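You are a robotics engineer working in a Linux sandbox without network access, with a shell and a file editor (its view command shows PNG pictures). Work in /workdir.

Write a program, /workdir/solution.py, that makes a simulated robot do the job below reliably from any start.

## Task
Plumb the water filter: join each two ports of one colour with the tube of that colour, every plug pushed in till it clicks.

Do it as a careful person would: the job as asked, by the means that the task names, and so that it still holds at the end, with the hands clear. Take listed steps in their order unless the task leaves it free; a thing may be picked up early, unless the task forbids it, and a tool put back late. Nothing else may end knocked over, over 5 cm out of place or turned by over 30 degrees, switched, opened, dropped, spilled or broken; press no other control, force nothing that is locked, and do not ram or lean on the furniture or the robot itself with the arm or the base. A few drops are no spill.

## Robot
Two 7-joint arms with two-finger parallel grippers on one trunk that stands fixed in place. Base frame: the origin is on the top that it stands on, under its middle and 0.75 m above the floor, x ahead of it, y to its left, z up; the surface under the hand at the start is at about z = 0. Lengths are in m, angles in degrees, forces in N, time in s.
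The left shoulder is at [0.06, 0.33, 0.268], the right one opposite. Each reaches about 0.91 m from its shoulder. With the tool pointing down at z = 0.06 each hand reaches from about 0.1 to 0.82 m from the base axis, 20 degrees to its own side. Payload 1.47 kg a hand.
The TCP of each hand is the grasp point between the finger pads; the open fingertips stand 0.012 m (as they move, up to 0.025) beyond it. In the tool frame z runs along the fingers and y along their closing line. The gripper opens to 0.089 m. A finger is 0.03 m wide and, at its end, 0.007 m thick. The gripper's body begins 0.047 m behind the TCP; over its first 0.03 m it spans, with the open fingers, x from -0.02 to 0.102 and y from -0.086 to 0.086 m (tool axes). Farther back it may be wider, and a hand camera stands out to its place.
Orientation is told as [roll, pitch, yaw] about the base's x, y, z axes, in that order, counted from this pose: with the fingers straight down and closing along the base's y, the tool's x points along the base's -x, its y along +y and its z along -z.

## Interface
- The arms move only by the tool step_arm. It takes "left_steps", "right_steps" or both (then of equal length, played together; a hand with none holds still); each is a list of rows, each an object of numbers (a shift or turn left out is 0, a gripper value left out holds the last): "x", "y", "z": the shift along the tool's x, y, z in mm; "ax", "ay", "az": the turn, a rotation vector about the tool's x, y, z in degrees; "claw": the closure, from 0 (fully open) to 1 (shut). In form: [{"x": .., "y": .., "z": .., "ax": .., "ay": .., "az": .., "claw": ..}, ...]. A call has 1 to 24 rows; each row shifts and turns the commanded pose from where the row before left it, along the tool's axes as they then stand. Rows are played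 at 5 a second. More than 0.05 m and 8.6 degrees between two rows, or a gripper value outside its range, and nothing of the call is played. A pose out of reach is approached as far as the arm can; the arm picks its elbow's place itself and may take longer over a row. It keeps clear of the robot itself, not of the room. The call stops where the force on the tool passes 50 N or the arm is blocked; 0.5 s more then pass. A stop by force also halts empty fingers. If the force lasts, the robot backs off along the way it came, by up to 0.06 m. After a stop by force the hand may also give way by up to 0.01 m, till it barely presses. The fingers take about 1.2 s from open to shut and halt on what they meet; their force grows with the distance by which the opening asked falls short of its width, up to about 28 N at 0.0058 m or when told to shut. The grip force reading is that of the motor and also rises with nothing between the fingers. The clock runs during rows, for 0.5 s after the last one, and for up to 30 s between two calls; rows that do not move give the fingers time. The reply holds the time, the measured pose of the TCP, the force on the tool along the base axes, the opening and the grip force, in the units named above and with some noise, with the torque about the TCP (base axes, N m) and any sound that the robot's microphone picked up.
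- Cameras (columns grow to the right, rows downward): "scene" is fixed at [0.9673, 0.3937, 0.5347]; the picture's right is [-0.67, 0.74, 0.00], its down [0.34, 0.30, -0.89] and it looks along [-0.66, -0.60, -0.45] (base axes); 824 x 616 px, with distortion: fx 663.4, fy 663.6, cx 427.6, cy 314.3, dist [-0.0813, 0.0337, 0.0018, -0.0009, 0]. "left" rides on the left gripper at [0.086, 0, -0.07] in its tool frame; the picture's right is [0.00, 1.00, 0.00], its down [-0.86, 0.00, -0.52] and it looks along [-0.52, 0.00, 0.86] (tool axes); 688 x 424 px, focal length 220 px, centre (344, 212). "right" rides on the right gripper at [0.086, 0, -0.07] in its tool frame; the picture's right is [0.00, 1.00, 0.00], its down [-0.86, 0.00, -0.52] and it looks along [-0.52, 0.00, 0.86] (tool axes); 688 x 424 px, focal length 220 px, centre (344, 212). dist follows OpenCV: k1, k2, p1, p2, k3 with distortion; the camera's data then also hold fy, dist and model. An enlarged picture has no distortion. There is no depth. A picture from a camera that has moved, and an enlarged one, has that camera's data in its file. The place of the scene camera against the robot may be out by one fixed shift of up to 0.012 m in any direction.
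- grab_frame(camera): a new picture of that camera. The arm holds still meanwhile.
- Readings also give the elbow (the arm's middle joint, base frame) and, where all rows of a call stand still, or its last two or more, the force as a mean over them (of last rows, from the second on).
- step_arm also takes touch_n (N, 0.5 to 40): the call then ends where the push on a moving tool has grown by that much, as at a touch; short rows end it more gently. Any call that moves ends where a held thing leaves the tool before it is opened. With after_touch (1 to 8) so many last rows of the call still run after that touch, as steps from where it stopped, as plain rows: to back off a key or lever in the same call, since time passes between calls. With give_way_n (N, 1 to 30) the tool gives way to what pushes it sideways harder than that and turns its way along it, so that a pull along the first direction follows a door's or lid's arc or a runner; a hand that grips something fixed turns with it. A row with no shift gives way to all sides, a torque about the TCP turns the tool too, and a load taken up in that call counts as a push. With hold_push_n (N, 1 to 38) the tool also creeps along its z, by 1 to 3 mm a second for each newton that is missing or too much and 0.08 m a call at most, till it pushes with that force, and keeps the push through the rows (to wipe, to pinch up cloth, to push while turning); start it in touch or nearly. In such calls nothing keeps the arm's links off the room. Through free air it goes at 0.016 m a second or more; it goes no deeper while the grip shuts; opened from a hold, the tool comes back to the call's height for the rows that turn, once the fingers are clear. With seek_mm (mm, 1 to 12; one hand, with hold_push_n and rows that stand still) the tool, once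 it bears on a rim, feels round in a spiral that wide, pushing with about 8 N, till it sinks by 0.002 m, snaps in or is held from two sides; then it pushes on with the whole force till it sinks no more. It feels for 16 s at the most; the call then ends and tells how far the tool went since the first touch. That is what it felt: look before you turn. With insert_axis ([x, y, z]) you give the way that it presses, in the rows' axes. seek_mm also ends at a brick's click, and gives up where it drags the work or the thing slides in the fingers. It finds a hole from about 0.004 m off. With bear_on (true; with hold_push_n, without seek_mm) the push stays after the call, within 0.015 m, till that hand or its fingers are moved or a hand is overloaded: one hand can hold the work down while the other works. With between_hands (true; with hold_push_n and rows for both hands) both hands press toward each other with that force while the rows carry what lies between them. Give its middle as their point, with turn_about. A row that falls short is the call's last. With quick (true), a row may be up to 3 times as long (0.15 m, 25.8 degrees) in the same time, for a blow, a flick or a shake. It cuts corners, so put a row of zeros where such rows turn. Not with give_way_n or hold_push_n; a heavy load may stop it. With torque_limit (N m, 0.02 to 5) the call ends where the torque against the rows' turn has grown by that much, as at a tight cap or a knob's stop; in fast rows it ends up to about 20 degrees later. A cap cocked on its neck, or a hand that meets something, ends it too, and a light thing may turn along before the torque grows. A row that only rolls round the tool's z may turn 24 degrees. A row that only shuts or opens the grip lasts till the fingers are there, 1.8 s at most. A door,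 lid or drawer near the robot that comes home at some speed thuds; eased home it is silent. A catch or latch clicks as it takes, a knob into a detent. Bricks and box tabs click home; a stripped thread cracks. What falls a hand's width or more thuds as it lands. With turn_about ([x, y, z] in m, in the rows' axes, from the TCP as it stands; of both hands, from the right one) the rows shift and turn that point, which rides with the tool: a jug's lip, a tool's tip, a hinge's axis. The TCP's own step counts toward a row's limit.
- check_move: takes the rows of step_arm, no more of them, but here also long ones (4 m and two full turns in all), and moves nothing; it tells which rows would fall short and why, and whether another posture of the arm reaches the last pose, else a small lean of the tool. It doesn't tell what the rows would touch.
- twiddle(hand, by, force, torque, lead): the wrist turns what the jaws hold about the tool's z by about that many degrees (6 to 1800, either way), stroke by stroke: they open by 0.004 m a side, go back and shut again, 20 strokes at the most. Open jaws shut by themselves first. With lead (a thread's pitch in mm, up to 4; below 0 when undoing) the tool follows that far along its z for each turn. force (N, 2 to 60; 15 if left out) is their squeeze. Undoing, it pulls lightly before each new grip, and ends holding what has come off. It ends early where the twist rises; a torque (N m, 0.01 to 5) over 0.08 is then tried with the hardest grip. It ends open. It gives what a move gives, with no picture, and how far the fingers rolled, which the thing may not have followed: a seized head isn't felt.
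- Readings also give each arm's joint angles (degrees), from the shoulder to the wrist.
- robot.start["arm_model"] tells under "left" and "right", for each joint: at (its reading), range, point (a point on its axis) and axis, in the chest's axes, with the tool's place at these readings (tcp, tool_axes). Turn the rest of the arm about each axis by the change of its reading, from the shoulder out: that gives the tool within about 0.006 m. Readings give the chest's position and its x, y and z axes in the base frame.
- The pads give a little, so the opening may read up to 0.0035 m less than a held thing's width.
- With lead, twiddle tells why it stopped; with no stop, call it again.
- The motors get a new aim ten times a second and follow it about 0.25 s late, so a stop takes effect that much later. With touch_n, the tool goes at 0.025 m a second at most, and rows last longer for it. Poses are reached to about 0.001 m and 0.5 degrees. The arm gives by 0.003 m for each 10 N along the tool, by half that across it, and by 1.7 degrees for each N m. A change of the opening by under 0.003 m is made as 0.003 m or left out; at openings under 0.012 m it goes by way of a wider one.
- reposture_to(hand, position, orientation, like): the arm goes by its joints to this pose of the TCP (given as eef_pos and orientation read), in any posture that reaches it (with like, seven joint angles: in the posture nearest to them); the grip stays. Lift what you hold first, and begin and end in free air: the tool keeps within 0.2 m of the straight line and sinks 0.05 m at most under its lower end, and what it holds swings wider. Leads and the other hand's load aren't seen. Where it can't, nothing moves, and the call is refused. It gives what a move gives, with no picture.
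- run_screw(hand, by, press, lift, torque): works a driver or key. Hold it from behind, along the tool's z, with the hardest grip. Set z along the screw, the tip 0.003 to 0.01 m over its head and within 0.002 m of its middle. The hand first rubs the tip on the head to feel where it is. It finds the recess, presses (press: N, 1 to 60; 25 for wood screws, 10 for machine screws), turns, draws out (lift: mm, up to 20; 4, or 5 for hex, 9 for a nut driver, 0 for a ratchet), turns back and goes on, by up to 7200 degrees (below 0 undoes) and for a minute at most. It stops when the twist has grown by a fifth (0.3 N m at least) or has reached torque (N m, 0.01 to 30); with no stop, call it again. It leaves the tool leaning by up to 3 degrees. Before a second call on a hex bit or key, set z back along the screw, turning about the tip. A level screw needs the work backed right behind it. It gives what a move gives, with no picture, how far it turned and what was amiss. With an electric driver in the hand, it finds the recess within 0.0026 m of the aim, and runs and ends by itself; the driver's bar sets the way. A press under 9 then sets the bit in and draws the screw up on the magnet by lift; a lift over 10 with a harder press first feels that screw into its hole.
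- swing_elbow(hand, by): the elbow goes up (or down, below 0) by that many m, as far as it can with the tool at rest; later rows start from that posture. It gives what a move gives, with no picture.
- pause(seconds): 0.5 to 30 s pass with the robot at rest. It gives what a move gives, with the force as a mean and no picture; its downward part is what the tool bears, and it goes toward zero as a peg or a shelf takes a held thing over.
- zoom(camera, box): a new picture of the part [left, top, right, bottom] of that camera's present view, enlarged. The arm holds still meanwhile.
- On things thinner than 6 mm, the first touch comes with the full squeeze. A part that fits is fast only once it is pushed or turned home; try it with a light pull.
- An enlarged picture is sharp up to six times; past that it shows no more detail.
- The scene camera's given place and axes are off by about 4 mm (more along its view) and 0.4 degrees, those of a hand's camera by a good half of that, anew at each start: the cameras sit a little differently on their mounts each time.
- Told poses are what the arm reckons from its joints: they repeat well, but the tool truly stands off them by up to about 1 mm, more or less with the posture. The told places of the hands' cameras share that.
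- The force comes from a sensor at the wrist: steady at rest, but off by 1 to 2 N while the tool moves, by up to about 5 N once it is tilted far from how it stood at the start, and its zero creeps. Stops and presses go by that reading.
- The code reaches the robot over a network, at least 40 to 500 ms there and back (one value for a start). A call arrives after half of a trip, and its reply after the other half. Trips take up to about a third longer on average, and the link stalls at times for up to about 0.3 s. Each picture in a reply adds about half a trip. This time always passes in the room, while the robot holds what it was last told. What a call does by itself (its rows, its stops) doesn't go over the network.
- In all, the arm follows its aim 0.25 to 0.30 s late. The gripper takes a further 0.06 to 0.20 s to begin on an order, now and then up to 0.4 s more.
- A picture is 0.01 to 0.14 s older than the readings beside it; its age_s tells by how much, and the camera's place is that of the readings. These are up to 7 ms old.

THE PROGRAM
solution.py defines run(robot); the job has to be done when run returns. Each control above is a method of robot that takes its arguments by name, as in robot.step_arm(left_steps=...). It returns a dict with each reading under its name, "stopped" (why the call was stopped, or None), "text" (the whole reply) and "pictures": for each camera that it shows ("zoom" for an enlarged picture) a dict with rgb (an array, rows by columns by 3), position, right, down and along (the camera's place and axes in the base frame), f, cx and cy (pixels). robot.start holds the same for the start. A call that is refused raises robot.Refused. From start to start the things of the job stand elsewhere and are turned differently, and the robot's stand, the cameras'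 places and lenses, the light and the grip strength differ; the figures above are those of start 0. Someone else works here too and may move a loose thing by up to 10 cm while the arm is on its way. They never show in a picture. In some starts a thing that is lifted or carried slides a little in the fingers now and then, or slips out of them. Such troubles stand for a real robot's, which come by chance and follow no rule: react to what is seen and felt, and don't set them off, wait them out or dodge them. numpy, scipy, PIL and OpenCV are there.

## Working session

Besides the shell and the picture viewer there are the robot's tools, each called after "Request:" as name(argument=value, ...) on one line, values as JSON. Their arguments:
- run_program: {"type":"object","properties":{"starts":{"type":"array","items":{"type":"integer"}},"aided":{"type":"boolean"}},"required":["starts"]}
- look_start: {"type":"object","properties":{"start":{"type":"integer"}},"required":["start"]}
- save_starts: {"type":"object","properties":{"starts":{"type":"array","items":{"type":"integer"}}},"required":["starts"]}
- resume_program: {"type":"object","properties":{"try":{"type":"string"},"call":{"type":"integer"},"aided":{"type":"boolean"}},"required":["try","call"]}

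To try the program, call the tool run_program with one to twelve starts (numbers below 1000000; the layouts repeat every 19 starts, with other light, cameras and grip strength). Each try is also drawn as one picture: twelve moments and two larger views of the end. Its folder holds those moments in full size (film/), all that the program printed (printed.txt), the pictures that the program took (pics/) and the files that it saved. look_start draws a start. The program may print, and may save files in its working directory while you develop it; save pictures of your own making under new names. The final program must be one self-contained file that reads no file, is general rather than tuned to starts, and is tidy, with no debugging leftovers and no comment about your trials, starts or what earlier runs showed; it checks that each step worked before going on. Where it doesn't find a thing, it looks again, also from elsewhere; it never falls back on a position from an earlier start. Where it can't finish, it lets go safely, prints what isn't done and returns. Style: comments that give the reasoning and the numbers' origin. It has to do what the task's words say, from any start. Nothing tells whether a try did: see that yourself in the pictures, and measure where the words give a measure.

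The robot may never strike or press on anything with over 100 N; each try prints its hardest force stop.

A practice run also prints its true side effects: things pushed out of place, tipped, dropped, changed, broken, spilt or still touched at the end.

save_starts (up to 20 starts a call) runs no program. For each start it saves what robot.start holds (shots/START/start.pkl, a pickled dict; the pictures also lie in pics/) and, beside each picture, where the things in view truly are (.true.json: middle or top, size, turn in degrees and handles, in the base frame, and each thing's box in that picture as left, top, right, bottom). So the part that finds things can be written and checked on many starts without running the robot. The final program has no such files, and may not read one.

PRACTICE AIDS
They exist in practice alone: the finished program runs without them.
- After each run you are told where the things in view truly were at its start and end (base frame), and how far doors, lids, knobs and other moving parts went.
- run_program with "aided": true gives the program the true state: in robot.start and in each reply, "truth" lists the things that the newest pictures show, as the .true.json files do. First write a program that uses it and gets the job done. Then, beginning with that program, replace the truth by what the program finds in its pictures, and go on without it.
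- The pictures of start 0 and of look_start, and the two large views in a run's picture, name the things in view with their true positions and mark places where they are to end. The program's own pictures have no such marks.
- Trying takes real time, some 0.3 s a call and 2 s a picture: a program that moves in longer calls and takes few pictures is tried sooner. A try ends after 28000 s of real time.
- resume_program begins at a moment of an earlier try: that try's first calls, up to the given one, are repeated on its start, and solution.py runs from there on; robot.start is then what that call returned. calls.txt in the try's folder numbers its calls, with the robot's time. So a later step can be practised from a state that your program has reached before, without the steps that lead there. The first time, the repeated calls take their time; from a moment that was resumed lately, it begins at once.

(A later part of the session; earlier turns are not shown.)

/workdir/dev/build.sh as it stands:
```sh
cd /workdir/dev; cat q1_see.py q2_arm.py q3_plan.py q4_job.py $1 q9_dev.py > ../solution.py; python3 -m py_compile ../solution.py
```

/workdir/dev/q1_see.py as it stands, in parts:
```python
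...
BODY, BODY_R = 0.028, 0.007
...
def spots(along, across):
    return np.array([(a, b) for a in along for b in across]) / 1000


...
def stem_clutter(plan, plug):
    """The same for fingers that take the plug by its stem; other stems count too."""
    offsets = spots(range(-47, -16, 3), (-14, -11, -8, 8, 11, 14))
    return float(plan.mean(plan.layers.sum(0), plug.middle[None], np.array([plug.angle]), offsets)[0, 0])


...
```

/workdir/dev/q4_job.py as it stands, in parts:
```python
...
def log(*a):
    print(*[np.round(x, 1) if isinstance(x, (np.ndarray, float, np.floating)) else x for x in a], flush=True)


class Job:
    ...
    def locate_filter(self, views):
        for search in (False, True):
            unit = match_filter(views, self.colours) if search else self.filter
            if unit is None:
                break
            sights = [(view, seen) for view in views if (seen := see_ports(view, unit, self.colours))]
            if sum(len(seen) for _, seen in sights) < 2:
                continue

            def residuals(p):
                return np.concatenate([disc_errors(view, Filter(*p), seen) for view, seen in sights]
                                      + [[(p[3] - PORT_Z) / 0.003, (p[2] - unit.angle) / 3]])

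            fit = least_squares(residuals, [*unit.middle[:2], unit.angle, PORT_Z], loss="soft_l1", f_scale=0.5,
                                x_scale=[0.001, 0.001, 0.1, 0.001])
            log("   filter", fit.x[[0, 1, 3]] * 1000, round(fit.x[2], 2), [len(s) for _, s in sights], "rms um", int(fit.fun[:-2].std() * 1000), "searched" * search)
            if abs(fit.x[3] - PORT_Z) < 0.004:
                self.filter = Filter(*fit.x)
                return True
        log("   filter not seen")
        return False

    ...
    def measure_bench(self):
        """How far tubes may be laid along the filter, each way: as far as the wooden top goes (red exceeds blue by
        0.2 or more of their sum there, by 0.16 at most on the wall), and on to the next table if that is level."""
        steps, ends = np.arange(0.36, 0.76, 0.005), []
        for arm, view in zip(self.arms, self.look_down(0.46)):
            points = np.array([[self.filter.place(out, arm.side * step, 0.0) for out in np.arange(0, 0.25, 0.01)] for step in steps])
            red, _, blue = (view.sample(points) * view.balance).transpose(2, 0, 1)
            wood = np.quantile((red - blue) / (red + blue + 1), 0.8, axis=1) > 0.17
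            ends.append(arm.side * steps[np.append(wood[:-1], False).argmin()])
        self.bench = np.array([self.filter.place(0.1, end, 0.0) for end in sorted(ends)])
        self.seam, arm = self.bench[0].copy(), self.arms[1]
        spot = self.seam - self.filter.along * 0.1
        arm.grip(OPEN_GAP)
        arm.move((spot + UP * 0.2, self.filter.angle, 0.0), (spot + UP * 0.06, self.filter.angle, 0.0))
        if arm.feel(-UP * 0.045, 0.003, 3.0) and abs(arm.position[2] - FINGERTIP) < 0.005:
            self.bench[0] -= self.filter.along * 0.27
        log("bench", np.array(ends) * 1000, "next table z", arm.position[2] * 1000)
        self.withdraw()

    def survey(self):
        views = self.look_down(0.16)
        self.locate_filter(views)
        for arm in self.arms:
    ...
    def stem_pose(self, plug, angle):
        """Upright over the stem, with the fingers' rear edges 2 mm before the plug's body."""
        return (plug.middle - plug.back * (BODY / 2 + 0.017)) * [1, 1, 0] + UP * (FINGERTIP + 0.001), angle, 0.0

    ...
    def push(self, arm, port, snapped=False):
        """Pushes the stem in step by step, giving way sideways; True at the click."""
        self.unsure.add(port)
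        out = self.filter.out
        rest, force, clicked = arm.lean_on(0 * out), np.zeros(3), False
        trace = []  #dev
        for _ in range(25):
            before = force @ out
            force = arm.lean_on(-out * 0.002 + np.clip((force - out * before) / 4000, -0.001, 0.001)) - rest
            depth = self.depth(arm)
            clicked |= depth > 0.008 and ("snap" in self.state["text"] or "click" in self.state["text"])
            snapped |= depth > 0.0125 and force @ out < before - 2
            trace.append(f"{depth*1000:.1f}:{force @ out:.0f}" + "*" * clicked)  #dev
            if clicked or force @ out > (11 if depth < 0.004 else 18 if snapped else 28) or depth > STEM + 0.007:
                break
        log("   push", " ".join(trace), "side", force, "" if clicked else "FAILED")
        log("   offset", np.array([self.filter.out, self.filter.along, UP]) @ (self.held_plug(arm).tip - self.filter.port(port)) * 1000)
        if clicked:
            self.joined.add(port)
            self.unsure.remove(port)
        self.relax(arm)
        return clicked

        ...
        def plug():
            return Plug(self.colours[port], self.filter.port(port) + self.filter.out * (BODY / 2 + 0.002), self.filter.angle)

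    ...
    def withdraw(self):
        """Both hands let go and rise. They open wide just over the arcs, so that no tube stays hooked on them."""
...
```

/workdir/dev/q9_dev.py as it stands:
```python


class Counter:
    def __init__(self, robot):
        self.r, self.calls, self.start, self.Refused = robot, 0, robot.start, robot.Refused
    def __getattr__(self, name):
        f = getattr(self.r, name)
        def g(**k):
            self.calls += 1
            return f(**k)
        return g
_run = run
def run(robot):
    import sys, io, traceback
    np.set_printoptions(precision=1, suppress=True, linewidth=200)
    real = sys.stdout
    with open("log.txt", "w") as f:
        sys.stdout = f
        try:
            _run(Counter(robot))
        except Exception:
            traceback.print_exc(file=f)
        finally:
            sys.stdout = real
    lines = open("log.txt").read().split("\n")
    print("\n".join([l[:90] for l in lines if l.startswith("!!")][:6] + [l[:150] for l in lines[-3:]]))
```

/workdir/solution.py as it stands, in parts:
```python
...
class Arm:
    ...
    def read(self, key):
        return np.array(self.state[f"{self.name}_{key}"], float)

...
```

View /tmp/m121.png

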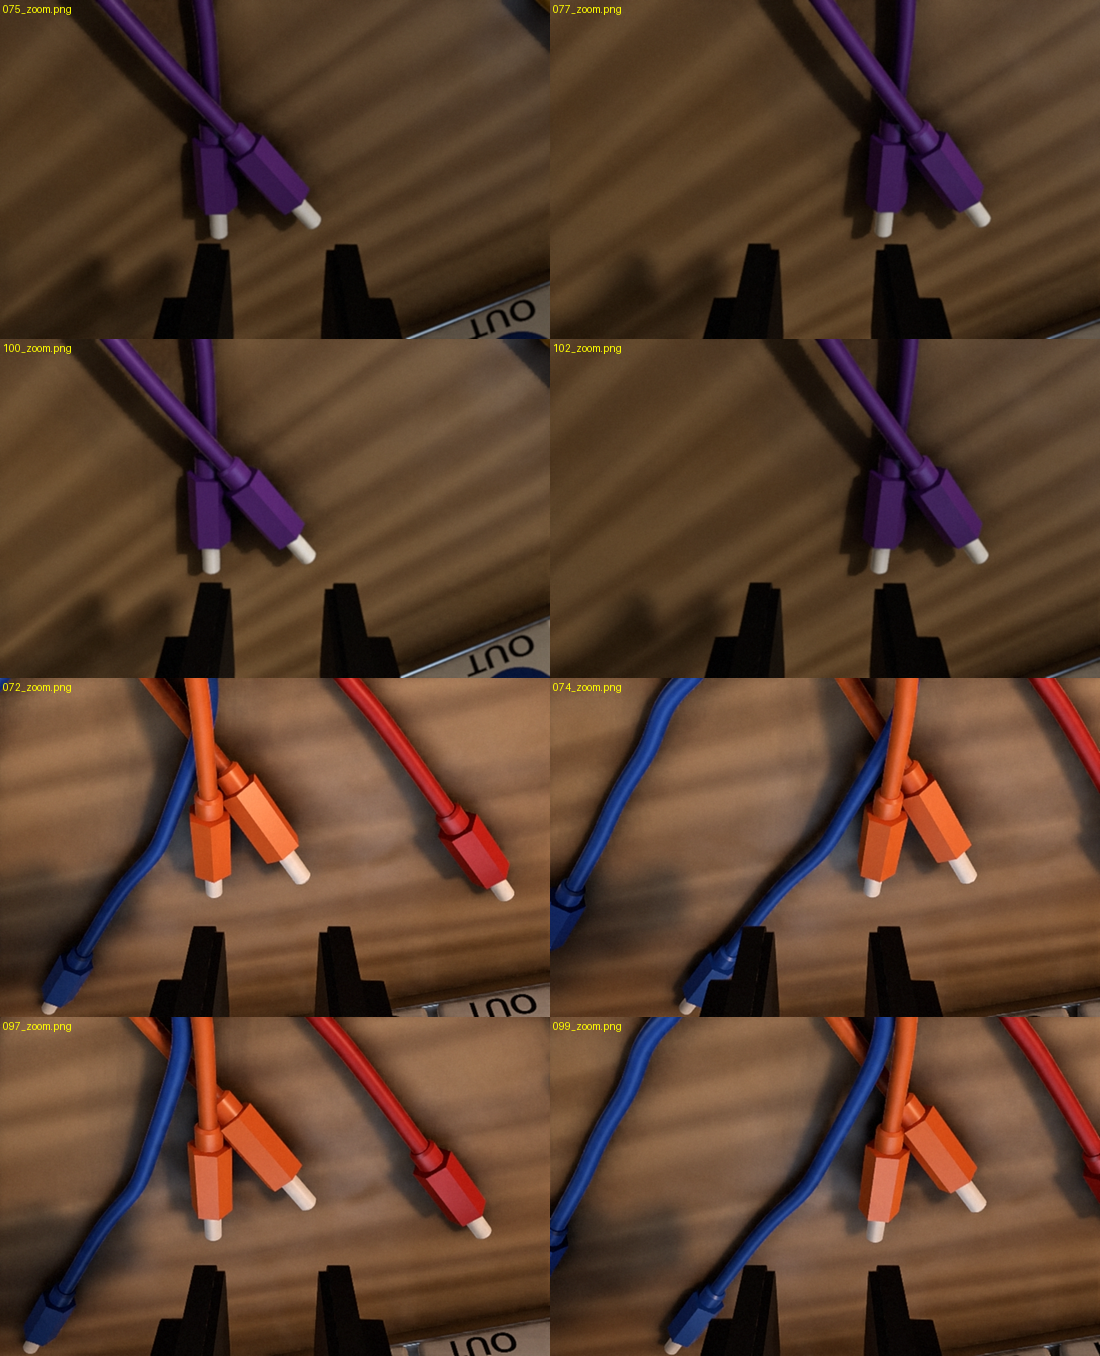

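```bash
cd /workdir; tail -32 runs/019_start10/log.txt | cut -c1-170; grep -h "upright" runs/019_start*/log.txt | cut -c1-120
```

```text
t=85 call 54 survey
      red 743 under  | r d185 s-128 a-26 q0.96 c0.00/0.00 r0.0 +1 | r d161 s-184 a-21 q0.95 c0.00/0.01 r0.0 -1
      orange 869 under  | o d81 s-90 a4 q0.98 c0.00/0.00 r0.0 -1 | o d78 s-30 a4 q0.99 c0.00/0.00 r0.0 +1
      yellow 882 under  | y d54 s68 a-36 q0.94 c0.33/0.00 r0.0 -1 | y d47 s46 a4 q0.94 c0.30/0.00 r0.0 +1
      green 749 under  | g d48 s-338 a-11 q0.98 c0.00/0.00 r0.0 -1 | g d62 s-280 a-11 q0.97 c0.00/0.00 r0.0 +1
      blue 678 under y | b d112 s83 a-1 q0.99 c0.00/0.03 r0.0 +1 | b d111 s19 a-1 q0.83 c0.26/0.00 r0.0 -1
      purple 806 under  | p d172 s278 a24 q0.99 c0.00/0.00 r0.0 -1 | p d147 s335 a24 q0.99 c0.00/0.00 r0.0 +1
   order p9 b10 r8 g3 o0 y2
False
   filter [287.7 -59.6  41.7] 1.1 [9, 10] rms um 622 
   posture left [ 40.1 -18.6  -3.  128.   -8.3  63.1  41.6] [ 27.9 360.1 562. ]
   posture right [ 23.9 -29.2  -3.3 136.5  -5.7  63.6  21.9] [ -28.1 -372.1  549.1]
t=95 call 60 survey
      red 743 under  | r d161 s-183 a-26 q0.95 c0.00/0.00 r0.0 -1 | r d186 s-130 a-26 q0.95 c0.00/0.00 r0.0 +1
      orange 874 under  | o d83 s-90 a4 q0.99 c0.00/0.00 r0.0 -1 | o d78 s-29 a4 q0.99 c0.00/0.00 r0.0 +1
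      yellow 884 under  | y d52 s71 a-36 q0.94 c0.26/0.00 r0.0 -1 | y d46 s47 a4 q0.95 c0.29/0.00 r0.0 +1
      green 771 under  | g d48 s-339 a-11 q0.99 c0.00/0.00 r0.0 -1 | g d61 s-281 a-11 q0.98 c0.00/0.01 r0.0 +1
      blue 673 under y | b d113 s84 a-1 q0.99 c0.00/0.02 r0.0 +1 | b d111 s20 a-1 q0.85 c0.27/0.00 r0.0 -1
      purple 808 under  | p d172 s278 a24 q0.99 c0.00/0.00 r0.0 -1 | p d148 s335 a24 q0.98 c0.00/0.00 r0.0 +1
   order p9 b10 r8 g3 o0 y2
False
   filter [287.4 -59.5  41.7] 1.1 [9, 10] rms um 596 
   posture left [ 39.8 -18.8  -2.9 128.   -8.2  63.2  41.3] [ 27.1 361.  561.9]
   posture right [ 23.4 -29.2  -3.2 136.5  -5.5  63.5  21.4] [ -28.  -371.   548.9]
t=106 call 66 survey
      red 745 under  | r d160 s-183 a-21 q0.95 c0.00/0.00 r0.0 -1 | r d185 s-129 a-26 q0.95 c0.00/0.00 r0.0 +1
      orange 873 under  | o d82 s-89 a4 q0.99 c0.00/0.00 r0.0 -1 | o d79 s-29 a4 q0.99 c0.00/0.00 r0.0 +1
      yellow 897 under  | y d52 s70 a-36 q0.95 c0.27/0.00 r0.0 -1 | y d48 s48 a4 q0.94 c0.36/0.01 r0.0 +1
      green 762 under  | g d48 s-339 a-11 q0.99 c0.00/0.00 r0.0 -1 | g d61 s-281 a-11 q0.99 c0.00/0.01 r0.0 +1
      blue 663 under y | b d113 s83 a-1 q0.98 c0.00/0.02 r0.0 +1 | b d112 s20 a-1 q0.84 c0.26/0.00 r0.0 -1
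      purple 796 under  | p d148 s335 a24 q0.98 c0.00/0.00 r0.0 +1 | p d171 s278 a24 q0.98 c0.00/0.00 r0.0 -1
   order p9 b10 r8 g3 o0 y2
   upright left [ 41.6 -19.1  -4.5 128.1  -8.6  63.2  41.7] [ 28.  364.1 562. ] None
   upright left [ 10.8 -29.2   1.4 136.5  -2.3  63.2  17.4] [-35.9 346.9 548.9] None
   upright left [ 30.4 -24.3 -10.  132.8  -8.   61.6  19.9] [  1.  375.1 556.1] None
   upright left [ 30.4 -23.8 -10.1 132.2  -7.7  62.1  19.8] [  4.3 374.  557. ] None
   upright left [ 45.1 -26.  -13.5 133.3 -12.7  64.2  38.3] [ 11.  397.  553.9] None
   upright right [ 52.5 -17.5 -10.2 126.7 -11.7  64.   50.7] [  43.9 -366.   563. ] None
   upright left [ 13.8 -30.8   1.1 138.   -1.5  63.   11.7] [-42.1 353.9 546.9] None
   upright left [ 13.5 -30.7   1.3 138.   -1.6  62.8  11.8] [-41.8 353.  547. ] None
   upright left [ 29.6 -25.3 -11.5 133.2  -9.   62.5  21.9] [ -3.  377.9 555. ] None
   upright left [-12.2 -27.2  24.  133.2  10.2  62.4   5.9] [-25.  290.2 551. ] None
```

```bash
cd /workdir; python3 - <<'E'
import re
p='dev/q4_job.py'; s=open(p).read()
s=s.replace('''        """Upright over the stem, with the fingers' rear edges 2 mm before the plug's body."""
        return (plug.middle - plug.back * (BODY / 2 + 0.017))''','''        """Upright over the stem, with the fingers' rear edges 5 mm before the plug's body."""
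        return (plug.middle - plug.back * (BODY / 2 + 0.02))''')
s=s.replace('''        self.withdraw()
        log("joined", len''','''        try:
            self.withdraw()
        except (Blocked, self.robot.Refused) as trouble:
            print("The hands are not clear:", trouble)
        log("joined", len''')
open(p,'w').write(s)
p='dev/q1_see.py'; s=open(p).read()
s=s.replace("spots(range(-47, -16, 3), (-14, -11, -8, 8, 11, 14))","spots(range(-49, -18, 3), (-14, -11, -8, 8, 11, 14))")
open(p,'w').write(s)
E
sh dev/build.sh; grep -c "" solution.py; tail -5 solution.py
```

```text
1467
            traceback.print_exc(file=f)
        finally:
            sys.stdout = real
    lines = open("log.txt").read().split("\n")
    print("\n".join([l[:90] for l in lines if l.startswith("!!")][:6] + [l[:150] for l in lines[-3:]]))
```

Request:
run_program(starts=[25,27,29,32,35,36,37,22,24,30,33,19])

```text
start 25: the program ran to its end; ended at 537 s after 274 calls; force stops 0; side effects: water filter is still touched; blue tube b is still touched; picture: runs/020_start25/film.png
truly, at the start (base frame, m): green tube middle [0.463, -0.232, 0.004]; green plug middle [0.377, -0.3, 0.007], turned 113.0 degrees; green plug middle [0.354, -0.245, 0.007], turned 113.0 degrees; red tube middle [0.489, -0.083, 0.004]; red plug middle [0.394, -0.14, 0.007], turned 105.0 degrees; red plug middle [0.378, -0.083, 0.007], turned 105.0 degrees; orange tube middle [0.523, -0.001, 0.004]; orange plug middle [0.416, -0.025, 0.007], turned 87.0 degrees; orange plug middle [0.42, 0.035, 0.007], turned 87.0 degrees; blue tube middle [0.486, 0.132, 0.004]; blue plug middle [0.383, 0.093, 0.007], turned 95.0 degrees; blue plug middle [0.378, 0.153, 0.007], turned 95.0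 degrees; yellow tube middle [0.464, 0.265, 0.004]; yellow plug middle [0.362, 0.239, 0.007], turned 89.0 degrees; yellow plug middle [0.358, 0.264, 0.007], turned 106.0 degrees; purple tube middle [0.511, 0.355, 0.007]
truly, at the end (base frame, m): green tube middle [0.463, -0.232, 0.004]; green plug middle [0.377, -0.3, 0.007], turned 113.0 degrees; green plug middle [0.354, -0.245, 0.007], turned 113.0 degrees; red tube middle [0.489, -0.083, 0.004]; red plug middle [0.394, -0.14, 0.007], turned 105.0 degrees; red plug middle [0.378, -0.083, 0.007], turned 105.0 degrees; orange tube middle [0.523, -0.001, 0.004]; orange plug middle [0.416, -0.025, 0.007], turned 87.0 degrees; orange plug middle [0.42, 0.035, 0.007], turned 87.0 degrees; blue tube middle [0.433, 0.319, 0.015]; blue plug middle [0.344, 0.246, 0.007], turned 111.0 degrees; blue plug middle [0.32, 0.351, 0.042], turned 87.0 degrees; yellow tube middle [0.431, -0.462, 0.004]; yellow plug middle [0.32, -0.482, 0.007], turned 85.0 degrees; yellow plug middle [0.332, -0.409, 0.007], turned 77.0 degrees; purple tube middle [0.473, 0.424, 0.006]
!! a finger came down on something
                                                         ~~~~^~~~~~~~~
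TypeError: can't multiply sequence by non-int of type 'numpy.bool'

start 27: the program ran to its end; ended at 193 s after 95 calls; force stops 0; side effects: water filter is still touched; purple tube b is still touched; picture: runs/020_start27/film.png
truly, at the start (base frame, m): green tube middle [0.532, -0.287, 0.004]; green plug middle [0.427, -0.252, 0.007], turned 55.0 degrees; green plug middle [0.461, -0.202, 0.007], turned 55.0 degrees; red tube middle [0.588, -0.013, 0.004]; red plug middle [0.478, -0.034, 0.007], turned 85.0 degrees; red plug middle [0.485, 0.027, 0.007], turned 85.0 degrees; orange tube middle [0.492, 0.019, 0.013]; orange plug middle [0.391, -0.017, 0.007], turned 78.0 degrees; orange plug middle [0.404, 0.041, 0.007], turned 78.0 degrees; blue tube middle [0.505, 0.138, 0.007]; blue plug middle [0.404, 0.119, 0.009], turned -69.0 degrees; blue plug middle [0.403, 0.146, 0.009], turned -106.0 degrees; yellow tube middle [0.494, 0.247, 0.004]; yellow plug middle [0.395, 0.286, 0.007], turned 52.0 degrees; yellow plug middle [0.418, 0.325, 0.007], turned 59.0 degrees; purple tube middle [0.467, 0.399, 0.004]
truly, at the end (base frame, m): green tube middle [0.532, -0.287, 0.004]; green plug middle [0.427, -0.252, 0.007], turned 55.0 degrees; green plug middle [0.461, -0.202, 0.007], turned 55.0 degrees; red tube middle [0.588, -0.013, 0.004]; red plug middle [0.478, -0.034, 0.007], turned 85.0 degrees; red plug middle [0.485, 0.027, 0.007], turned 85.0 degrees; orange tube middle [0.492, 0.019, 0.013]; orange plug middle [0.391, -0.017, 0.007], turned 78.0 degrees; orange plug middle [0.404, 0.041, 0.007], turned 78.0 degrees; blue tube middle [0.505, 0.138, 0.007]; blue plug middle [0.404, 0.119, 0.009], turned -69.0 degrees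; blue plug middle [0.403, 0.146, 0.009], turned -106.0 degrees; yellow tube middle [0.489, -0.411, 0.004]; yellow plug middle [0.381, -0.431, 0.007], turned 85.0 degrees; yellow plug middle [0.387, -0.369, 0.007], turned 82.0 degrees; purple tube middle [0.456, 0.364, 0.016]
                                                         ~~~~^~~~~~~~~
TypeError: can't multiply sequence by non-int of type 'numpy.bool'

start 29: the program ran to its end; ended at 128 s after 64 calls; force stops 0; side effects: water filter is still touched; purple tube a is still touched; picture: runs/020_start29/film.png
truly, at the start (base frame, m): green tube middle [0.446, -0.388, 0.004]; green plug middle [0.336, -0.397, 0.007], turned 79.0 degrees; green plug middle [0.347, -0.338, 0.007], turned 79.0 degrees; red tube middle [0.554, -0.252, 0.004]; red plug middle [0.445, -0.238, 0.007], turned 67.0 degrees; red plug middle [0.468, -0.183, 0.007], turned 67.0 degrees; orange tube middle [0.467, -0.111, 0.004]; orange plug middle [0.364, -0.149, 0.007], turned 95.0 degrees; orange plug middle [0.359, -0.089, 0.007], turned 95.0 degrees; blue tube middle [0.496, -0.006, 0.004]; blue plug middle [0.391, -0.037, 0.007], turned 89.0 degrees; blue plug middle [0.389, 0.027, 0.007], turned 89.0 degrees; yellow tube middle [0.428, -0.023, 0.01]; yellow plug middle [0.327, -0.01, 0.009], turned -85.0 degrees; yellow plug middle [0.333, 0.016, 0.008], turned -125.0 degrees; purple tube middle [0.529, 0.29, 0.004]
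truly, at the end (base frame, m): green tube middle [0.446, -0.388, 0.004]; green plug middle [0.336, -0.397, 0.007], turned 79.0 degrees; green plug middle [0.347, -0.338, 0.007], turned 79.0 degrees; red tube middle [0.554, -0.252, 0.004]; red plug middle [0.445, -0.238, 0.007], turned 67.0 degrees; red plug middle [0.468, -0.183, 0.007], turned 67.0 degrees; orange tube middle [0.467, -0.111, 0.004]; orange plug middle [0.364, -0.149, 0.007], turned 95.0 degrees; orange plug middle [0.359, -0.089, 0.007], turned 95.0 degrees; blue tube middle [0.496, -0.006, 0.004]; blue plug middle [0.391, -0.037, 0.007], turned 89.0 degrees; blue plug middle [0.389, 0.027, 0.007], turned 89.0 degrees; yellow tube middle [0.428, -0.023, 0.01]; yellow plug middle [0.327, -0.01, 0.009], turned -85.0 degrees; yellow plug middle [0.333, 0.016, 0.008], turned -125.0 degrees; purple tube middle [0.419, 0.172, 0.016]
                                                         ~~~~^~~~~~~~~
TypeError: can't multiply sequence by non-int of type 'numpy.bool'

start 32: the program ran to its end; ended at 293 s after 163 calls; force stops 1, the hardest at 50 N; side effects: blue tube a is still touched; picture: runs/020_start32/film.png
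truly, at the start (base frame, m): green tube middle [0.48, -0.246, 0.004]; green plug middle [0.378, -0.287, 0.007], turned 96.0 degrees; green plug middle [0.371, -0.228, 0.007], turned 96.0 degrees; red tube middle [0.488, -0.064, 0.004]; red plug middle [0.386, -0.106, 0.007], turned 96.0 degrees; red plug middle [0.379, -0.046, 0.007], turned 97.0 degrees; orange tube middle [0.501, 0.103, 0.007]; orange plug middle [0.437, 0.016, 0.007], turned 127.0 degrees; orange plug middle [0.404, 0.054, 0.007], turned 132.0 degrees; blue tube middle [0.494, 0.131, 0.005]; blue plug middle [0.388, 0.142, 0.007], turned 69.0 degrees; blue plug middle [0.397, 0.178, 0.007], turned 79.0 degrees; yellow tube middle [0.475, 0.321, 0.004]; yellow plug middle [0.374, 0.28, 0.007], turned 96.0 degrees; yellow plug middle [0.367, 0.34, 0.007], turned 97.0 degrees; purple tube middle [0.443, 0.424, 0.004]
truly, at the end (base frame, m): green tube middle [0.48, -0.246, 0.004]; green plug middle [0.378, -0.287, 0.007], turned 96.0 degrees; green plug middle [0.371, -0.228, 0.007], turned 96.0 degrees; red tube middle [0.488, -0.064, 0.004]; red plug middle [0.386, -0.106, 0.007], turned 96.0 degrees; red plug middle [0.379, -0.046, 0.007], turned 97.0 degrees; orange tube middle [0.435, -0.412, 0.006]; orange plug middle [0.344, -0.457, 0.011], turned -51.0 degrees; orange plug middle [0.336, -0.432, 0.008], turned -91.0 degrees; blue tube middle [0.414, 0.115, 0.016]; blue plug middle [0.297, 0.093, 0.041], turned 88.0 degrees; blue plug middle [0.332, 0.197, 0.007], turned 64.0 degrees; yellow tube middle [0.47, 0.531, 0.004]; yellow plug middle [0.361, 0.509, 0.007], turned 87.0 degrees; yellow plug middle [0.37, 0.578, 0.007], turned 80.0 degrees; purple tube middle [0.443, 0.425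, 0.004]
!! stopped in row 6 (left hand): the held thing left the tool; the commanded pose is now t
                                                         ~~~~^~~~~~~~~
TypeError: can't multiply sequence by non-int of type 'numpy.bool'

start 35: the program ran to its end; ended at 300 s after 146 calls; force stops 0; side effects: water filter is still touched; orange tube a is still touched; picture: runs/020_start35/film.png
truly, at the start (base frame, m): green tube middle [0.512, -0.237, 0.006]; green plug middle [0.414, -0.283, 0.007], turned 99.0 degrees; green plug middle [0.402, -0.23, 0.007], turned 101.0 degrees; red tube middle [0.573, -0.202, 0.005]; red plug middle [0.47, -0.165, 0.007], turned 54.0 degrees; red plug middle [0.506, -0.113, 0.007], turned 52.0 degrees; orange tube middle [0.512, -0.005, 0.006]; orange plug middle [0.423, -0.064, 0.007], turned 108.0 degrees; orange plug middle [0.406, -0.026, 0.007], turned 116.0 degrees; blue tube middle [0.55, 0.022, 0.005]; blue plug middle [0.442, 0.049, 0.007], turned 60.0 degrees; blue plug middle [0.476, 0.104, 0.007], turned 59.0 degrees; yellow tube middle [0.504, 0.269, 0.004]; yellow plug middle [0.403, 0.22, 0.007], turned 102.0 degrees; yellow plug middle [0.399, 0.278, 0.007], turned 104.0 degrees; purple tube middle [0.594, 0.335, 0.006]
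truly, at the end (base frame, m): green tube middle [0.542, -0.508, 0.004]; green plug middle [0.431, -0.489, 0.007], turned 96.0 degrees; red tube middle [0.53, -0.36, 0.004]; red plug middle [0.431, -0.413, 0.007], turned 103.0 degrees; red plug middle [0.419, -0.341, 0.007], turned 96.0 degrees; orange tube middle [0.473, -0.191, 0.016]; orange plug middle [0.36, -0.225, 0.041], turned 95.0 degrees; orange plug middle [0.382, -0.121, 0.007], turned 71.0 degrees; blue tube middle [0.465, 0.473, 0.004]; blue plug middle [0.358, 0.438, 0.007], turned 92.0 degrees; blue plug middle [0.36, 0.514, 0.007], turned 84.0 degrees; yellow tube middle [0.504, 0.269, 0.004]; yellow plug middle [0.403, 0.22, 0.007], turned 102.0 degrees; yellow plug middle [0.399, 0.278, 0.007], turned 104.0 degrees; purple tube middle [0.594, 0.335, 0.006]; purple plug middle [0.524, 0.408, 0.021], turned 31.0 degrees
                                                         ~~~~^~~~~~~~~
TypeError: can't multiply sequence by non-int of type 'numpy.bool'

start 36: the program ran to its end; ended at 195 s after 95 calls; force stops 0; side effects: water filter is still touched; blue tube a is still touched; picture: runs/020_start36/film.png
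truly, at the start (base frame, m): green tube middle [0.572, -0.33, 0.004]; green plug middle [0.462, -0.316, 0.007], turned 67.0 degrees; green plug middle [0.486, -0.261, 0.007], turned 67.0 degrees; red tube middle [0.512, -0.149, 0.004]; red plug middle [0.409, -0.189, 0.007], turned 96.0 degrees; red plug middle [0.403, -0.129, 0.007], turned 96.0 degrees; orange tube middle [0.486, -0.002, 0.004]; orange plug middle [0.407, -0.078, 0.007], turned 119.0 degrees; orange plug middle [0.385, -0.035, 0.007], turned 125.0 degrees; blue tube middle [0.509, 0.09, 0.005]; blue plug middle [0.417, 0.14, 0.008], turned -102.0 degrees; blue plug middle [0.403, 0.114, 0.008], turned -117.0 degrees; yellow tube middle [0.5, 0.207, 0.004]; yellow plug middle [0.404, 0.155, 0.007], turned 103.0 degrees; yellow plug middle [0.39, 0.212, 0.007], turned 103.0 degrees; purple tube middle [0.518, 0.388, 0.004]
truly, at the end (base frame, m): green tube middle [0.572, -0.33, 0.004]; green plug middle [0.462, -0.316, 0.007], turned 67.0 degrees; green plug middle [0.486, -0.261, 0.007], turned 67.0 degrees; red tube middle [0.512, -0.149, 0.004]; red plug middle [0.409, -0.189, 0.007], turned 96.0 degrees; red plug middle [0.403, -0.129, 0.007], turned 96.0 degrees; orange tube middle [0.486, -0.002, 0.004]; orange plug middle [0.407, -0.078, 0.007], turned 119.0 degrees; orange plug middle [0.385, -0.035, 0.007], turned 125.0 degrees; blue tube middle [0.459, 0.287, 0.019]; blue plug middle [0.346, 0.321, 0.042], turned -94.0 degrees; blue plug middle [0.368, 0.216, 0.007], turned -69.0 degrees; yellow tube middle [0.447, -0.447, 0.004]; yellow plug middle [0.34, -0.477, 0.007], turned 91.0 degrees; yellow plug middle [0.342, -0.413, 0.007], turned 87.0 degrees; purple tube middle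 [0.518, 0.388, 0.004]
                                                         ~~~~^~~~~~~~~
TypeError: can't multiply sequence by non-int of type 'numpy.bool'

start 37: the program ran to its end; ended at 194 s after 92 calls; force stops 0; side effects: water filter is still touched; purple tube b is still touched; picture: runs/020_start37/film.png
truly, at the start (base frame, m): green tube middle [0.56, -0.256, 0.004]; green plug middle [0.462, -0.308, 0.007], turned 102.0 degrees; green plug middle [0.45, -0.249, 0.007], turned 102.0 degrees; red tube middle [0.479, -0.129, 0.004]; red plug middle [0.394, -0.199, 0.007], turned 114.0 degrees; red plug middle [0.37, -0.145, 0.007], turned 114.0 degrees; orange tube middle [0.503, -0.061, 0.014]; orange plug middle [0.404, -0.072, 0.01], turned -69.0 degrees; orange plug middle [0.4, -0.048, 0.008], turned -112.0 degrees; blue tube middle [0.44, -0.012, 0.008]; blue plug middle [0.345, 0.045, 0.007], turned 42.0 degrees; blue plug middle [0.396, 0.092, 0.007], turned 39.0 degrees; yellow tube middle [0.503, 0.193, 0.004]; yellow plug middle [0.402, 0.148, 0.007], turned 98.0 degrees; yellow plug middle [0.394, 0.208, 0.007], turned 98.0 degrees; purple tube middle [0.478, 0.41, 0.004]
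truly, at the end (base frame, m): green tube middle [0.56, -0.256, 0.004]; green plug middle [0.462, -0.308, 0.007], turned 102.0 degrees; green plug middle [0.45, -0.249, 0.007], turned 102.0 degrees; red tube middle [0.479, -0.129, 0.004]; red plug middle [0.394, -0.199, 0.007], turned 114.0 degrees; red plug middle [0.37, -0.145, 0.007], turned 114.0 degrees; orange tube middle [0.503, -0.061, 0.014]; orange plug middle [0.404, -0.072, 0.01], turned -69.0 degrees; orange plug middle [0.4, -0.048, 0.008], turned -112.0 degrees; blue tube middle [0.44, -0.012, 0.008]; blue plug middle [0.345, 0.045, 0.007], turned 42.0 degrees; blue plug middle [0.396, 0.092, 0.007], turned 39.0 degrees; yellow tube middle [0.477, -0.429, 0.004]; yellow plug middle [0.37, -0.455, 0.007], turned 88.0 degrees; yellow plug middle [0.373, -0.391, 0.007], turned 84.0 degrees; purple tube middle [0.418, 0.293, 0.015]
                                                         ~~~~^~~~~~~~~
TypeError: can't multiply sequence by non-int of type 'numpy.bool'

start 22: the program ran to its end; ended at 183 s after 93 calls; force stops 0; side effects: water filter is still touched; purple tube a is still touched; picture: runs/020_start22/film.png
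truly, at the start (base frame, m): green tube middle [0.578, -0.249, 0.003]; green plug middle [0.483, -0.307, 0.007], turned 106.0 degrees; green plug middle [0.467, -0.249, 0.007], turned 106.0 degrees; red tube middle [0.453, -0.125, 0.006]; red plug middle [0.362, -0.182, 0.007], turned 106.0 degrees; red plug middle [0.344, -0.14, 0.007], turned 111.0 degrees; orange tube middle [0.491, -0.085, 0.005]; orange plug middle [0.381, -0.089, 0.007], turned 76.0 degrees; orange plug middle [0.398, -0.024, 0.007], turned 73.0 degrees; blue tube middle [0.446, 0.065, 0.004]; blue plug middle [0.341, 0.031, 0.007], turned 92.0 degrees; blue plug middle [0.339, 0.091, 0.007], turned 92.0 degrees; yellow tube middle [0.49, 0.147, 0.004]; yellow plug middle [0.38, 0.144, 0.007], turned 76.0 degrees; yellow plug middle [0.395, 0.202, 0.007], turned 76.0 degrees; purple tube middle [0.497, 0.296, 0.004]
truly, at the end (base frame, m): green tube middle [0.578, -0.249, 0.003]; green plug middle [0.483, -0.307, 0.007], turned 106.0 degrees; green plug middle [0.467, -0.249, 0.007], turned 106.0 degrees; red tube middle [0.453, -0.125, 0.006]; red plug middle [0.362, -0.182, 0.007], turned 106.0 degrees; red plug middle [0.344, -0.14, 0.007], turned 111.0 degrees; orange tube middle [0.491, -0.085, 0.005]; orange plug middle [0.381, -0.089, 0.007], turned 76.0 degrees; orange plug middle [0.398, -0.024, 0.007], turned 73.0 degrees; blue tube middle [0.446, 0.065, 0.004]; blue plug middle [0.341, 0.031, 0.007], turned 92.0 degrees; blue plug middle [0.339, 0.091, 0.007], turned 92.0 degrees; yellow tube middle [0.475, -0.508, 0.004]; yellow plug middle [0.373, -0.463, 0.007], turned 81.0 degrees; purple tube middle [0.43, 0.178, 0.017]; purple plug middle [0.314, 0.151, 0.043],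 turned 90.0 degrees
                                                         ~~~~^~~~~~~~~
TypeError: can't multiply sequence by non-int of type 'numpy.bool'

start 24: the program ran to its end; ended at 182 s after 94 calls; force stops 0; side effects: water filter is still touched; purple tube a is still touched; picture: runs/020_start24/film.png
truly, at the start (base frame, m): green tube middle [0.482, -0.237, 0.004]; green plug middle [0.371, -0.238, 0.007], turned 74.0 degrees; green plug middle [0.387, -0.18, 0.007], turned 74.0 degrees; red tube middle [0.474, -0.081, 0.004]; red plug middle [0.372, -0.122, 0.007], turned 96.0 degrees; red plug middle [0.366, -0.062, 0.007], turned 96.0 degrees; orange tube middle [0.516, 0.049, 0.004]; orange plug middle [0.419, -0.001, 0.007], turned 102.0 degrees; orange plug middle [0.406, 0.058, 0.007], turned 102.0 degrees; blue tube middle [0.475, 0.17, 0.004]; blue plug middle [0.367, 0.15, 0.007], turned 85.0 degrees; blue plug middle [0.372, 0.21, 0.007], turned 85.0 degrees; yellow tube middle [0.501, 0.285, 0.004]; yellow plug middle [0.399, 0.245, 0.007], turned 96.0 degrees; yellow plug middle [0.393, 0.305, 0.007], turned 96.0 degrees; purple tube middle [0.53, 0.455, 0.004]
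truly, at the end (base frame, m): green tube middle [0.482, -0.237, 0.004]; green plug middle [0.371, -0.238, 0.007], turned 74.0 degrees; green plug middle [0.387, -0.18, 0.007], turned 74.0 degrees; red tube middle [0.474, -0.081, 0.004]; red plug middle [0.372, -0.122, 0.007], turned 96.0 degrees; red plug middle [0.366, -0.062, 0.007], turned 96.0 degrees; orange tube middle [0.516, 0.049, 0.004]; orange plug middle [0.419, -0.001, 0.007], turned 102.0 degrees; orange plug middle [0.406, 0.058, 0.007], turned 102.0 degrees; blue tube middle [0.475, 0.17, 0.004]; blue plug middle [0.367, 0.15, 0.007], turned 85.0 degrees; blue plug middle [0.372, 0.21, 0.007], turned 85.0 degrees; yellow tube middle [0.441, -0.42, 0.004]; yellow plug middle [0.331, -0.437, 0.007], turned 84.0 degrees; yellow plug middle [0.344, -0.366, 0.007], turned 77.0 degrees; purple tube middle [0.45, 0.266, 0.016]
                                                         ~~~~^~~~~~~~~
TypeError: can't multiply sequence by non-int of type 'numpy.bool'

start 30: the program ran to its end; ended at 177 s after 93 calls; force stops 0; side effects: water filter is still touched; purple tube a is still touched; picture: runs/020_start30/film.png
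truly, at the start (base frame, m): green tube middle [0.606, -0.344, 0.005]; green plug middle [0.505, -0.397, 0.007], turned 101.0 degrees; green plug middle [0.497, -0.314, 0.007], turned 92.0 degrees; red tube middle [0.552, -0.27, 0.007]; red plug middle [0.45, -0.238, 0.007], turned 54.0 degrees; red plug middle [0.476, -0.186, 0.007], turned 57.0 degrees; orange tube middle [0.566, -0.113, 0.004]; orange plug middle [0.456, -0.117, 0.007], turned 76.0 degrees; orange plug middle [0.47, -0.059, 0.007], turned 76.0 degrees; blue tube middle [0.481, -0.007, 0.004]; blue plug middle [0.371, -0.019, 0.007], turned 80.0 degrees; blue plug middle [0.381, 0.04, 0.007], turned 80.0 degrees; yellow tube middle [0.555, 0.118, 0.004]; yellow plug middle [0.452, 0.081, 0.007], turned 94.0 degrees; yellow plug middle [0.447, 0.141, 0.007], turned 94.0 degrees; purple tube middle [0.535, 0.259, 0.004]
truly, at the end (base frame, m): green tube middle [0.606, -0.344, 0.005]; green plug middle [0.505, -0.397, 0.007], turned 101.0 degrees; green plug middle [0.497, -0.314, 0.007], turned 92.0 degrees; red tube middle [0.552, -0.27, 0.007]; red plug middle [0.45, -0.238, 0.007], turned 54.0 degrees; red plug middle [0.476, -0.186, 0.007], turned 57.0 degrees; orange tube middle [0.566, -0.113, 0.004]; orange plug middle [0.456, -0.117, 0.007], turned 76.0 degrees; orange plug middle [0.47, -0.059, 0.007], turned 76.0 degrees; blue tube middle [0.481, -0.007, 0.004]; blue plug middle [0.371, -0.019, 0.007], turned 80.0 degrees; blue plug middle [0.381, 0.04, 0.007], turned 80.0 degrees; yellow tube middle [0.477, -0.509, 0.004]; yellow plug middle [0.37, -0.527, 0.007], turned 84.0 degrees; yellow plug middle [0.373, -0.47, 0.007], turned 84.0 degrees; purple tube middle [0.463,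 0.15, 0.016]
                                                         ~~~~^~~~~~~~~
TypeError: can't multiply sequence by non-int of type 'numpy.bool'

start 33: the program ran to its end; ended at 180 s after 93 calls; force stops 0; side effects: water filter is still touched; purple tube a is still touched; picture: runs/020_start33/film.png
truly, at the start (base frame, m): green tube middle [0.547, -0.215, 0.004]; green plug middle [0.446, -0.259, 0.007], turned 98.0 degrees; green plug middle [0.438, -0.199, 0.007], turned 98.0 degrees; red tube middle [0.532, -0.082, 0.004]; red plug middle [0.431, -0.128, 0.007], turned 99.0 degrees; red plug middle [0.422, -0.068, 0.007], turned 99.0 degrees; orange tube middle [0.484, 0.033, 0.004]; orange plug middle [0.376, 0.012, 0.007], turned 85.0 degrees; orange plug middle [0.381, 0.071, 0.007], turned 86.0 degrees; blue tube middle [0.523, 0.189, 0.005]; blue plug middle [0.417, 0.212, 0.007], turned -88.0 degrees; blue plug middle [0.417, 0.172, 0.007], turned -97.0 degrees; yellow tube middle [0.471, 0.321, 0.004]; yellow plug middle [0.396, 0.24, 0.007], turned 122.0 degrees; yellow plug middle [0.365, 0.292, 0.007], turned 122.0 degrees; purple tube middle [0.461, 0.476, 0.004]
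truly, at the end (base frame, m): green tube middle [0.547, -0.215, 0.004]; green plug middle [0.446, -0.259, 0.007], turned 98.0 degrees; green plug middle [0.438, -0.199, 0.007], turned 98.0 degrees; red tube middle [0.532, -0.082, 0.004]; red plug middle [0.431, -0.128, 0.007], turned 99.0 degrees; red plug middle [0.422, -0.068, 0.007], turned 99.0 degrees; orange tube middle [0.484, 0.033, 0.004]; orange plug middle [0.376, 0.012, 0.007], turned 85.0 degrees; orange plug middle [0.381, 0.071, 0.007], turned 86.0 degrees; blue tube middle [0.523, 0.189, 0.005]; blue plug middle [0.417, 0.212, 0.007], turned -88.0 degrees; blue plug middle [0.417, 0.172, 0.007], turned -97.0 degrees; yellow tube middle [0.506, -0.407, 0.004]; yellow plug middle [0.397, -0.432, 0.007], turned 88.0 degrees; yellow plug middle [0.404, -0.36, 0.007], turned 81.0 degrees; purple tube middle [0.459, 0.293, 0.016]
                                                         ~~~~^~~~~~~~~
TypeError: can't multiply sequence by non-int of type 'numpy.bool'

start 19: the program ran to its end; ended at 191 s after 93 calls; force stops 0; side effects: water filter is still touched; purple tube a is still touched; picture: runs/020_start19/film.png
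truly, at the start (base frame, m): green tube middle [0.634, -0.364, 0.003]; green plug middle [0.533, -0.409, 0.007], turned 99.0 degrees; green plug middle [0.524, -0.35, 0.007], turned 99.0 degrees; red tube middle [0.48, -0.38, 0.01]; red plug middle [0.383, -0.431, 0.007], turned 102.0 degrees; red plug middle [0.371, -0.372, 0.007], turned 102.0 degrees; orange tube middle [0.577, -0.219, 0.005]; orange plug middle [0.466, -0.215, 0.007], turned -75.0 degrees; orange plug middle [0.485, -0.284, 0.007], turned -71.0 degrees; blue tube middle [0.522, -0.081, 0.004]; blue plug middle [0.412, -0.067, 0.007], turned 66.0 degrees; blue plug middle [0.436, -0.011, 0.007], turned 67.0 degrees; yellow tube middle [0.579, 0.036, 0.004]; yellow plug middle [0.474, 0.014, 0.008], turned -63.0 degrees; yellow plug middle [0.488, -0.02, 0.009], turned -74.0 degrees; purple tube middle [0.5, 0.149, 0.004]
truly, at the end (base frame, m): green tube middle [0.634, -0.364, 0.003]; green plug middle [0.533, -0.409, 0.007], turned 99.0 degrees; green plug middle [0.524, -0.35, 0.007], turned 99.0 degrees; red tube middle [0.48, -0.38, 0.01]; red plug middle [0.383, -0.431, 0.007], turned 102.0 degrees; red plug middle [0.371, -0.372, 0.007], turned 102.0 degrees; orange tube middle [0.577, -0.219, 0.005]; orange plug middle [0.466, -0.215, 0.007], turned -75.0 degrees; orange plug middle [0.485, -0.284, 0.007], turned -71.0 degrees; blue tube middle [0.522, -0.081, 0.004]; blue plug middle [0.412, -0.067, 0.007], turned 66.0 degrees; blue plug middle [0.436, -0.011, 0.007], turned 67.0 degrees; yellow tube middle [0.511, -0.574, 0.005]; yellow plug middle [0.401, -0.555, 0.007], turned -84.0 degrees; yellow plug middle [0.411, -0.622, 0.007], turned -80.0 degrees; purple tube middle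 [0.444, 0.051, 0.016]
                                                         ~~~~^~~~~~~~~
TypeError: can't multiply sequence by non-int of type 'numpy.bool'
```

```bash
cd /workdir; sed -i 's/"\*" \* clicked)/"*" * bool(clicked))/; s/"searched" \* search/"searched" * bool(search)/' dev/q4_job.py; grep -v "^      \|posture\|filter \[" runs/020_start32/log.txt | cut -c1-250 | head -60
```

```text
oyygorbgrpbp
left fix [-0.00174, -0.00122, -0.0045, -0.0015, -0.00116, 0.00432] bal [0.938, 1.014, 1.104]
cal [9, 5, 6, 5] rms um 229.4 [275.9  63.6  41.3] -1.4
right fix [0.0009, -0.00029, 0.00073, 0.00172, -0.00176, 0.0034] bal [0.985, 1.003, 1.027]
cal [11, 6, 7, 7] rms um 144.2 [277.6  64.7  41.7] -1.6
bench [ 735. -465.] next table z 25.3
   upright left [ 19.  -31.4   0.5 138.4  -3.4  63.6  19.2] [-41.8 365.2 545. ] None
t=55 call 38 survey
   order p11 b6 r8 g3 o0 y2
>> y d98 s218 a7 q0.99 left cost 0.27 to [ 85.  444.6]
   close y d98 s218 a8 q0.95 z 6.0 pitch 0.7 seen [85.2 85.4] clutter 0.0
   down True [-0.4 -0.2  0.9] z 25.5 [-0.6  0.2  0.9]
   gap 14.7 held [-4.6 -0.2 19.8] [-0.2  0.1  0.2]
   high [-0.2 -0.3 -0.5] 14.7
   laid z 25.6
t=109 call 65 survey
   order p11 b6 r8 g3 o0 y2
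>> p d55 s383 a7 q0.93 left cost -0.36 to 11
   close p d56 s383 a5 q0.76 z 6.5 pitch 2.4 seen [50.8 85.9] clutter 0.0
   STOP stopped in row 15 (left hand): the force on the tool passed its limit at 50 N (the readings are from after the stop); the commanded pose is now the measured one [('left', array([349.2, 447.8,  25.5]), array([0.3, 0. , 1.1]))]
   down True [-0.6  0.8  0.3] z 25.5 [0.3 0.  1.1]
   gap 14.7 held [-4.1  0.8 19.2] [-0.   0.   0.5]
   STOP stopped in row 6 (left hand): the held thing left the tool; the commanded pose is now the measured one [('left', array([349.3, 447.9, 105.3]), array([-0.5, -0.4,  0.1]))]
!! stopped in row 6 (left hand): the held thing left the tool; the commanded pose is now the measured one
t=136 call 85 survey
   order b10 p9 r8 g3 o0 y2
>> b d123 s114 a-9 q0.98 left cost 0.05 to [ 85.  264.1]
   close b d125 s114 a-10 q0.97 z 7.6 pitch 0.4 seen [97.7 85.3] clutter 0.0
   down False [ 1.3 -0.7 -0.6] z 25.5 [-0.2 -0.1  0.7]
   gap 15.2 held [-6.6 -0.6 18.3] [-0.8  0.1  2.5]
   high [-0.3  0.1 -0.2] 14.3
   laid z 26.4
t=188 call 111 survey
   order b6 p9 r8 g3 o0 y2
>> stem o d121 s8 a42 q0.92 right to 85.0 -495.8
   close o d124 s8 a43 q0.91 z 11.6 pitch -6.4 seen [97.7 77.3] clutter 34.4
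   down True [-0.7  0.9 -0.5] z 25.0 [ 0.3 -0.7  0.7]
   gap 6.4
   high [ 0.4  0.1 -0.4] 5.9
   laid z 27.3
t=247 call 139 survey
   order b6 p9 r8 g3 o0 y2
>> b d87 s177 a17 q0.97 left cost -0.36 to 6
   close b d89 s179 a15 q0.96 z 7.0 pitch 0.9 seen [96. 80.] clutter 0.0
   down True [-0.   0.8 -0.1] z 25.5 [-0.1  0.3  0.2]
   gap 14.7 held [-5.1  0.7 18.9] [-0.2  0.3  0.3]
   landing 60.0 129.0 crowd 0.0
   high [-0.4  0.2 -0.5] 14.7
   in hand [-5.1  0.2 18.9] tip moved [-0.  -0.2  0. ] match 92 gap 14.7
   off [array([ 0.3, -0.1,  0.7])]
   off [array([ 0.5, -0.2, -0.4])]
   off [array([-0.5, -0.1, -0.7])]
Traceback (most recent call last):
  File "solution.py", line 1461, in run
    _run(Counter(robot))
    ~~~~^^^^^^^^^^^^^^^^
  File "solution.py", line 1441, in run
    Job(robot).plumb()
    ~~~~~~~~~~~~~~~~^^
  File "solution.py", line 1423, in plumb
```

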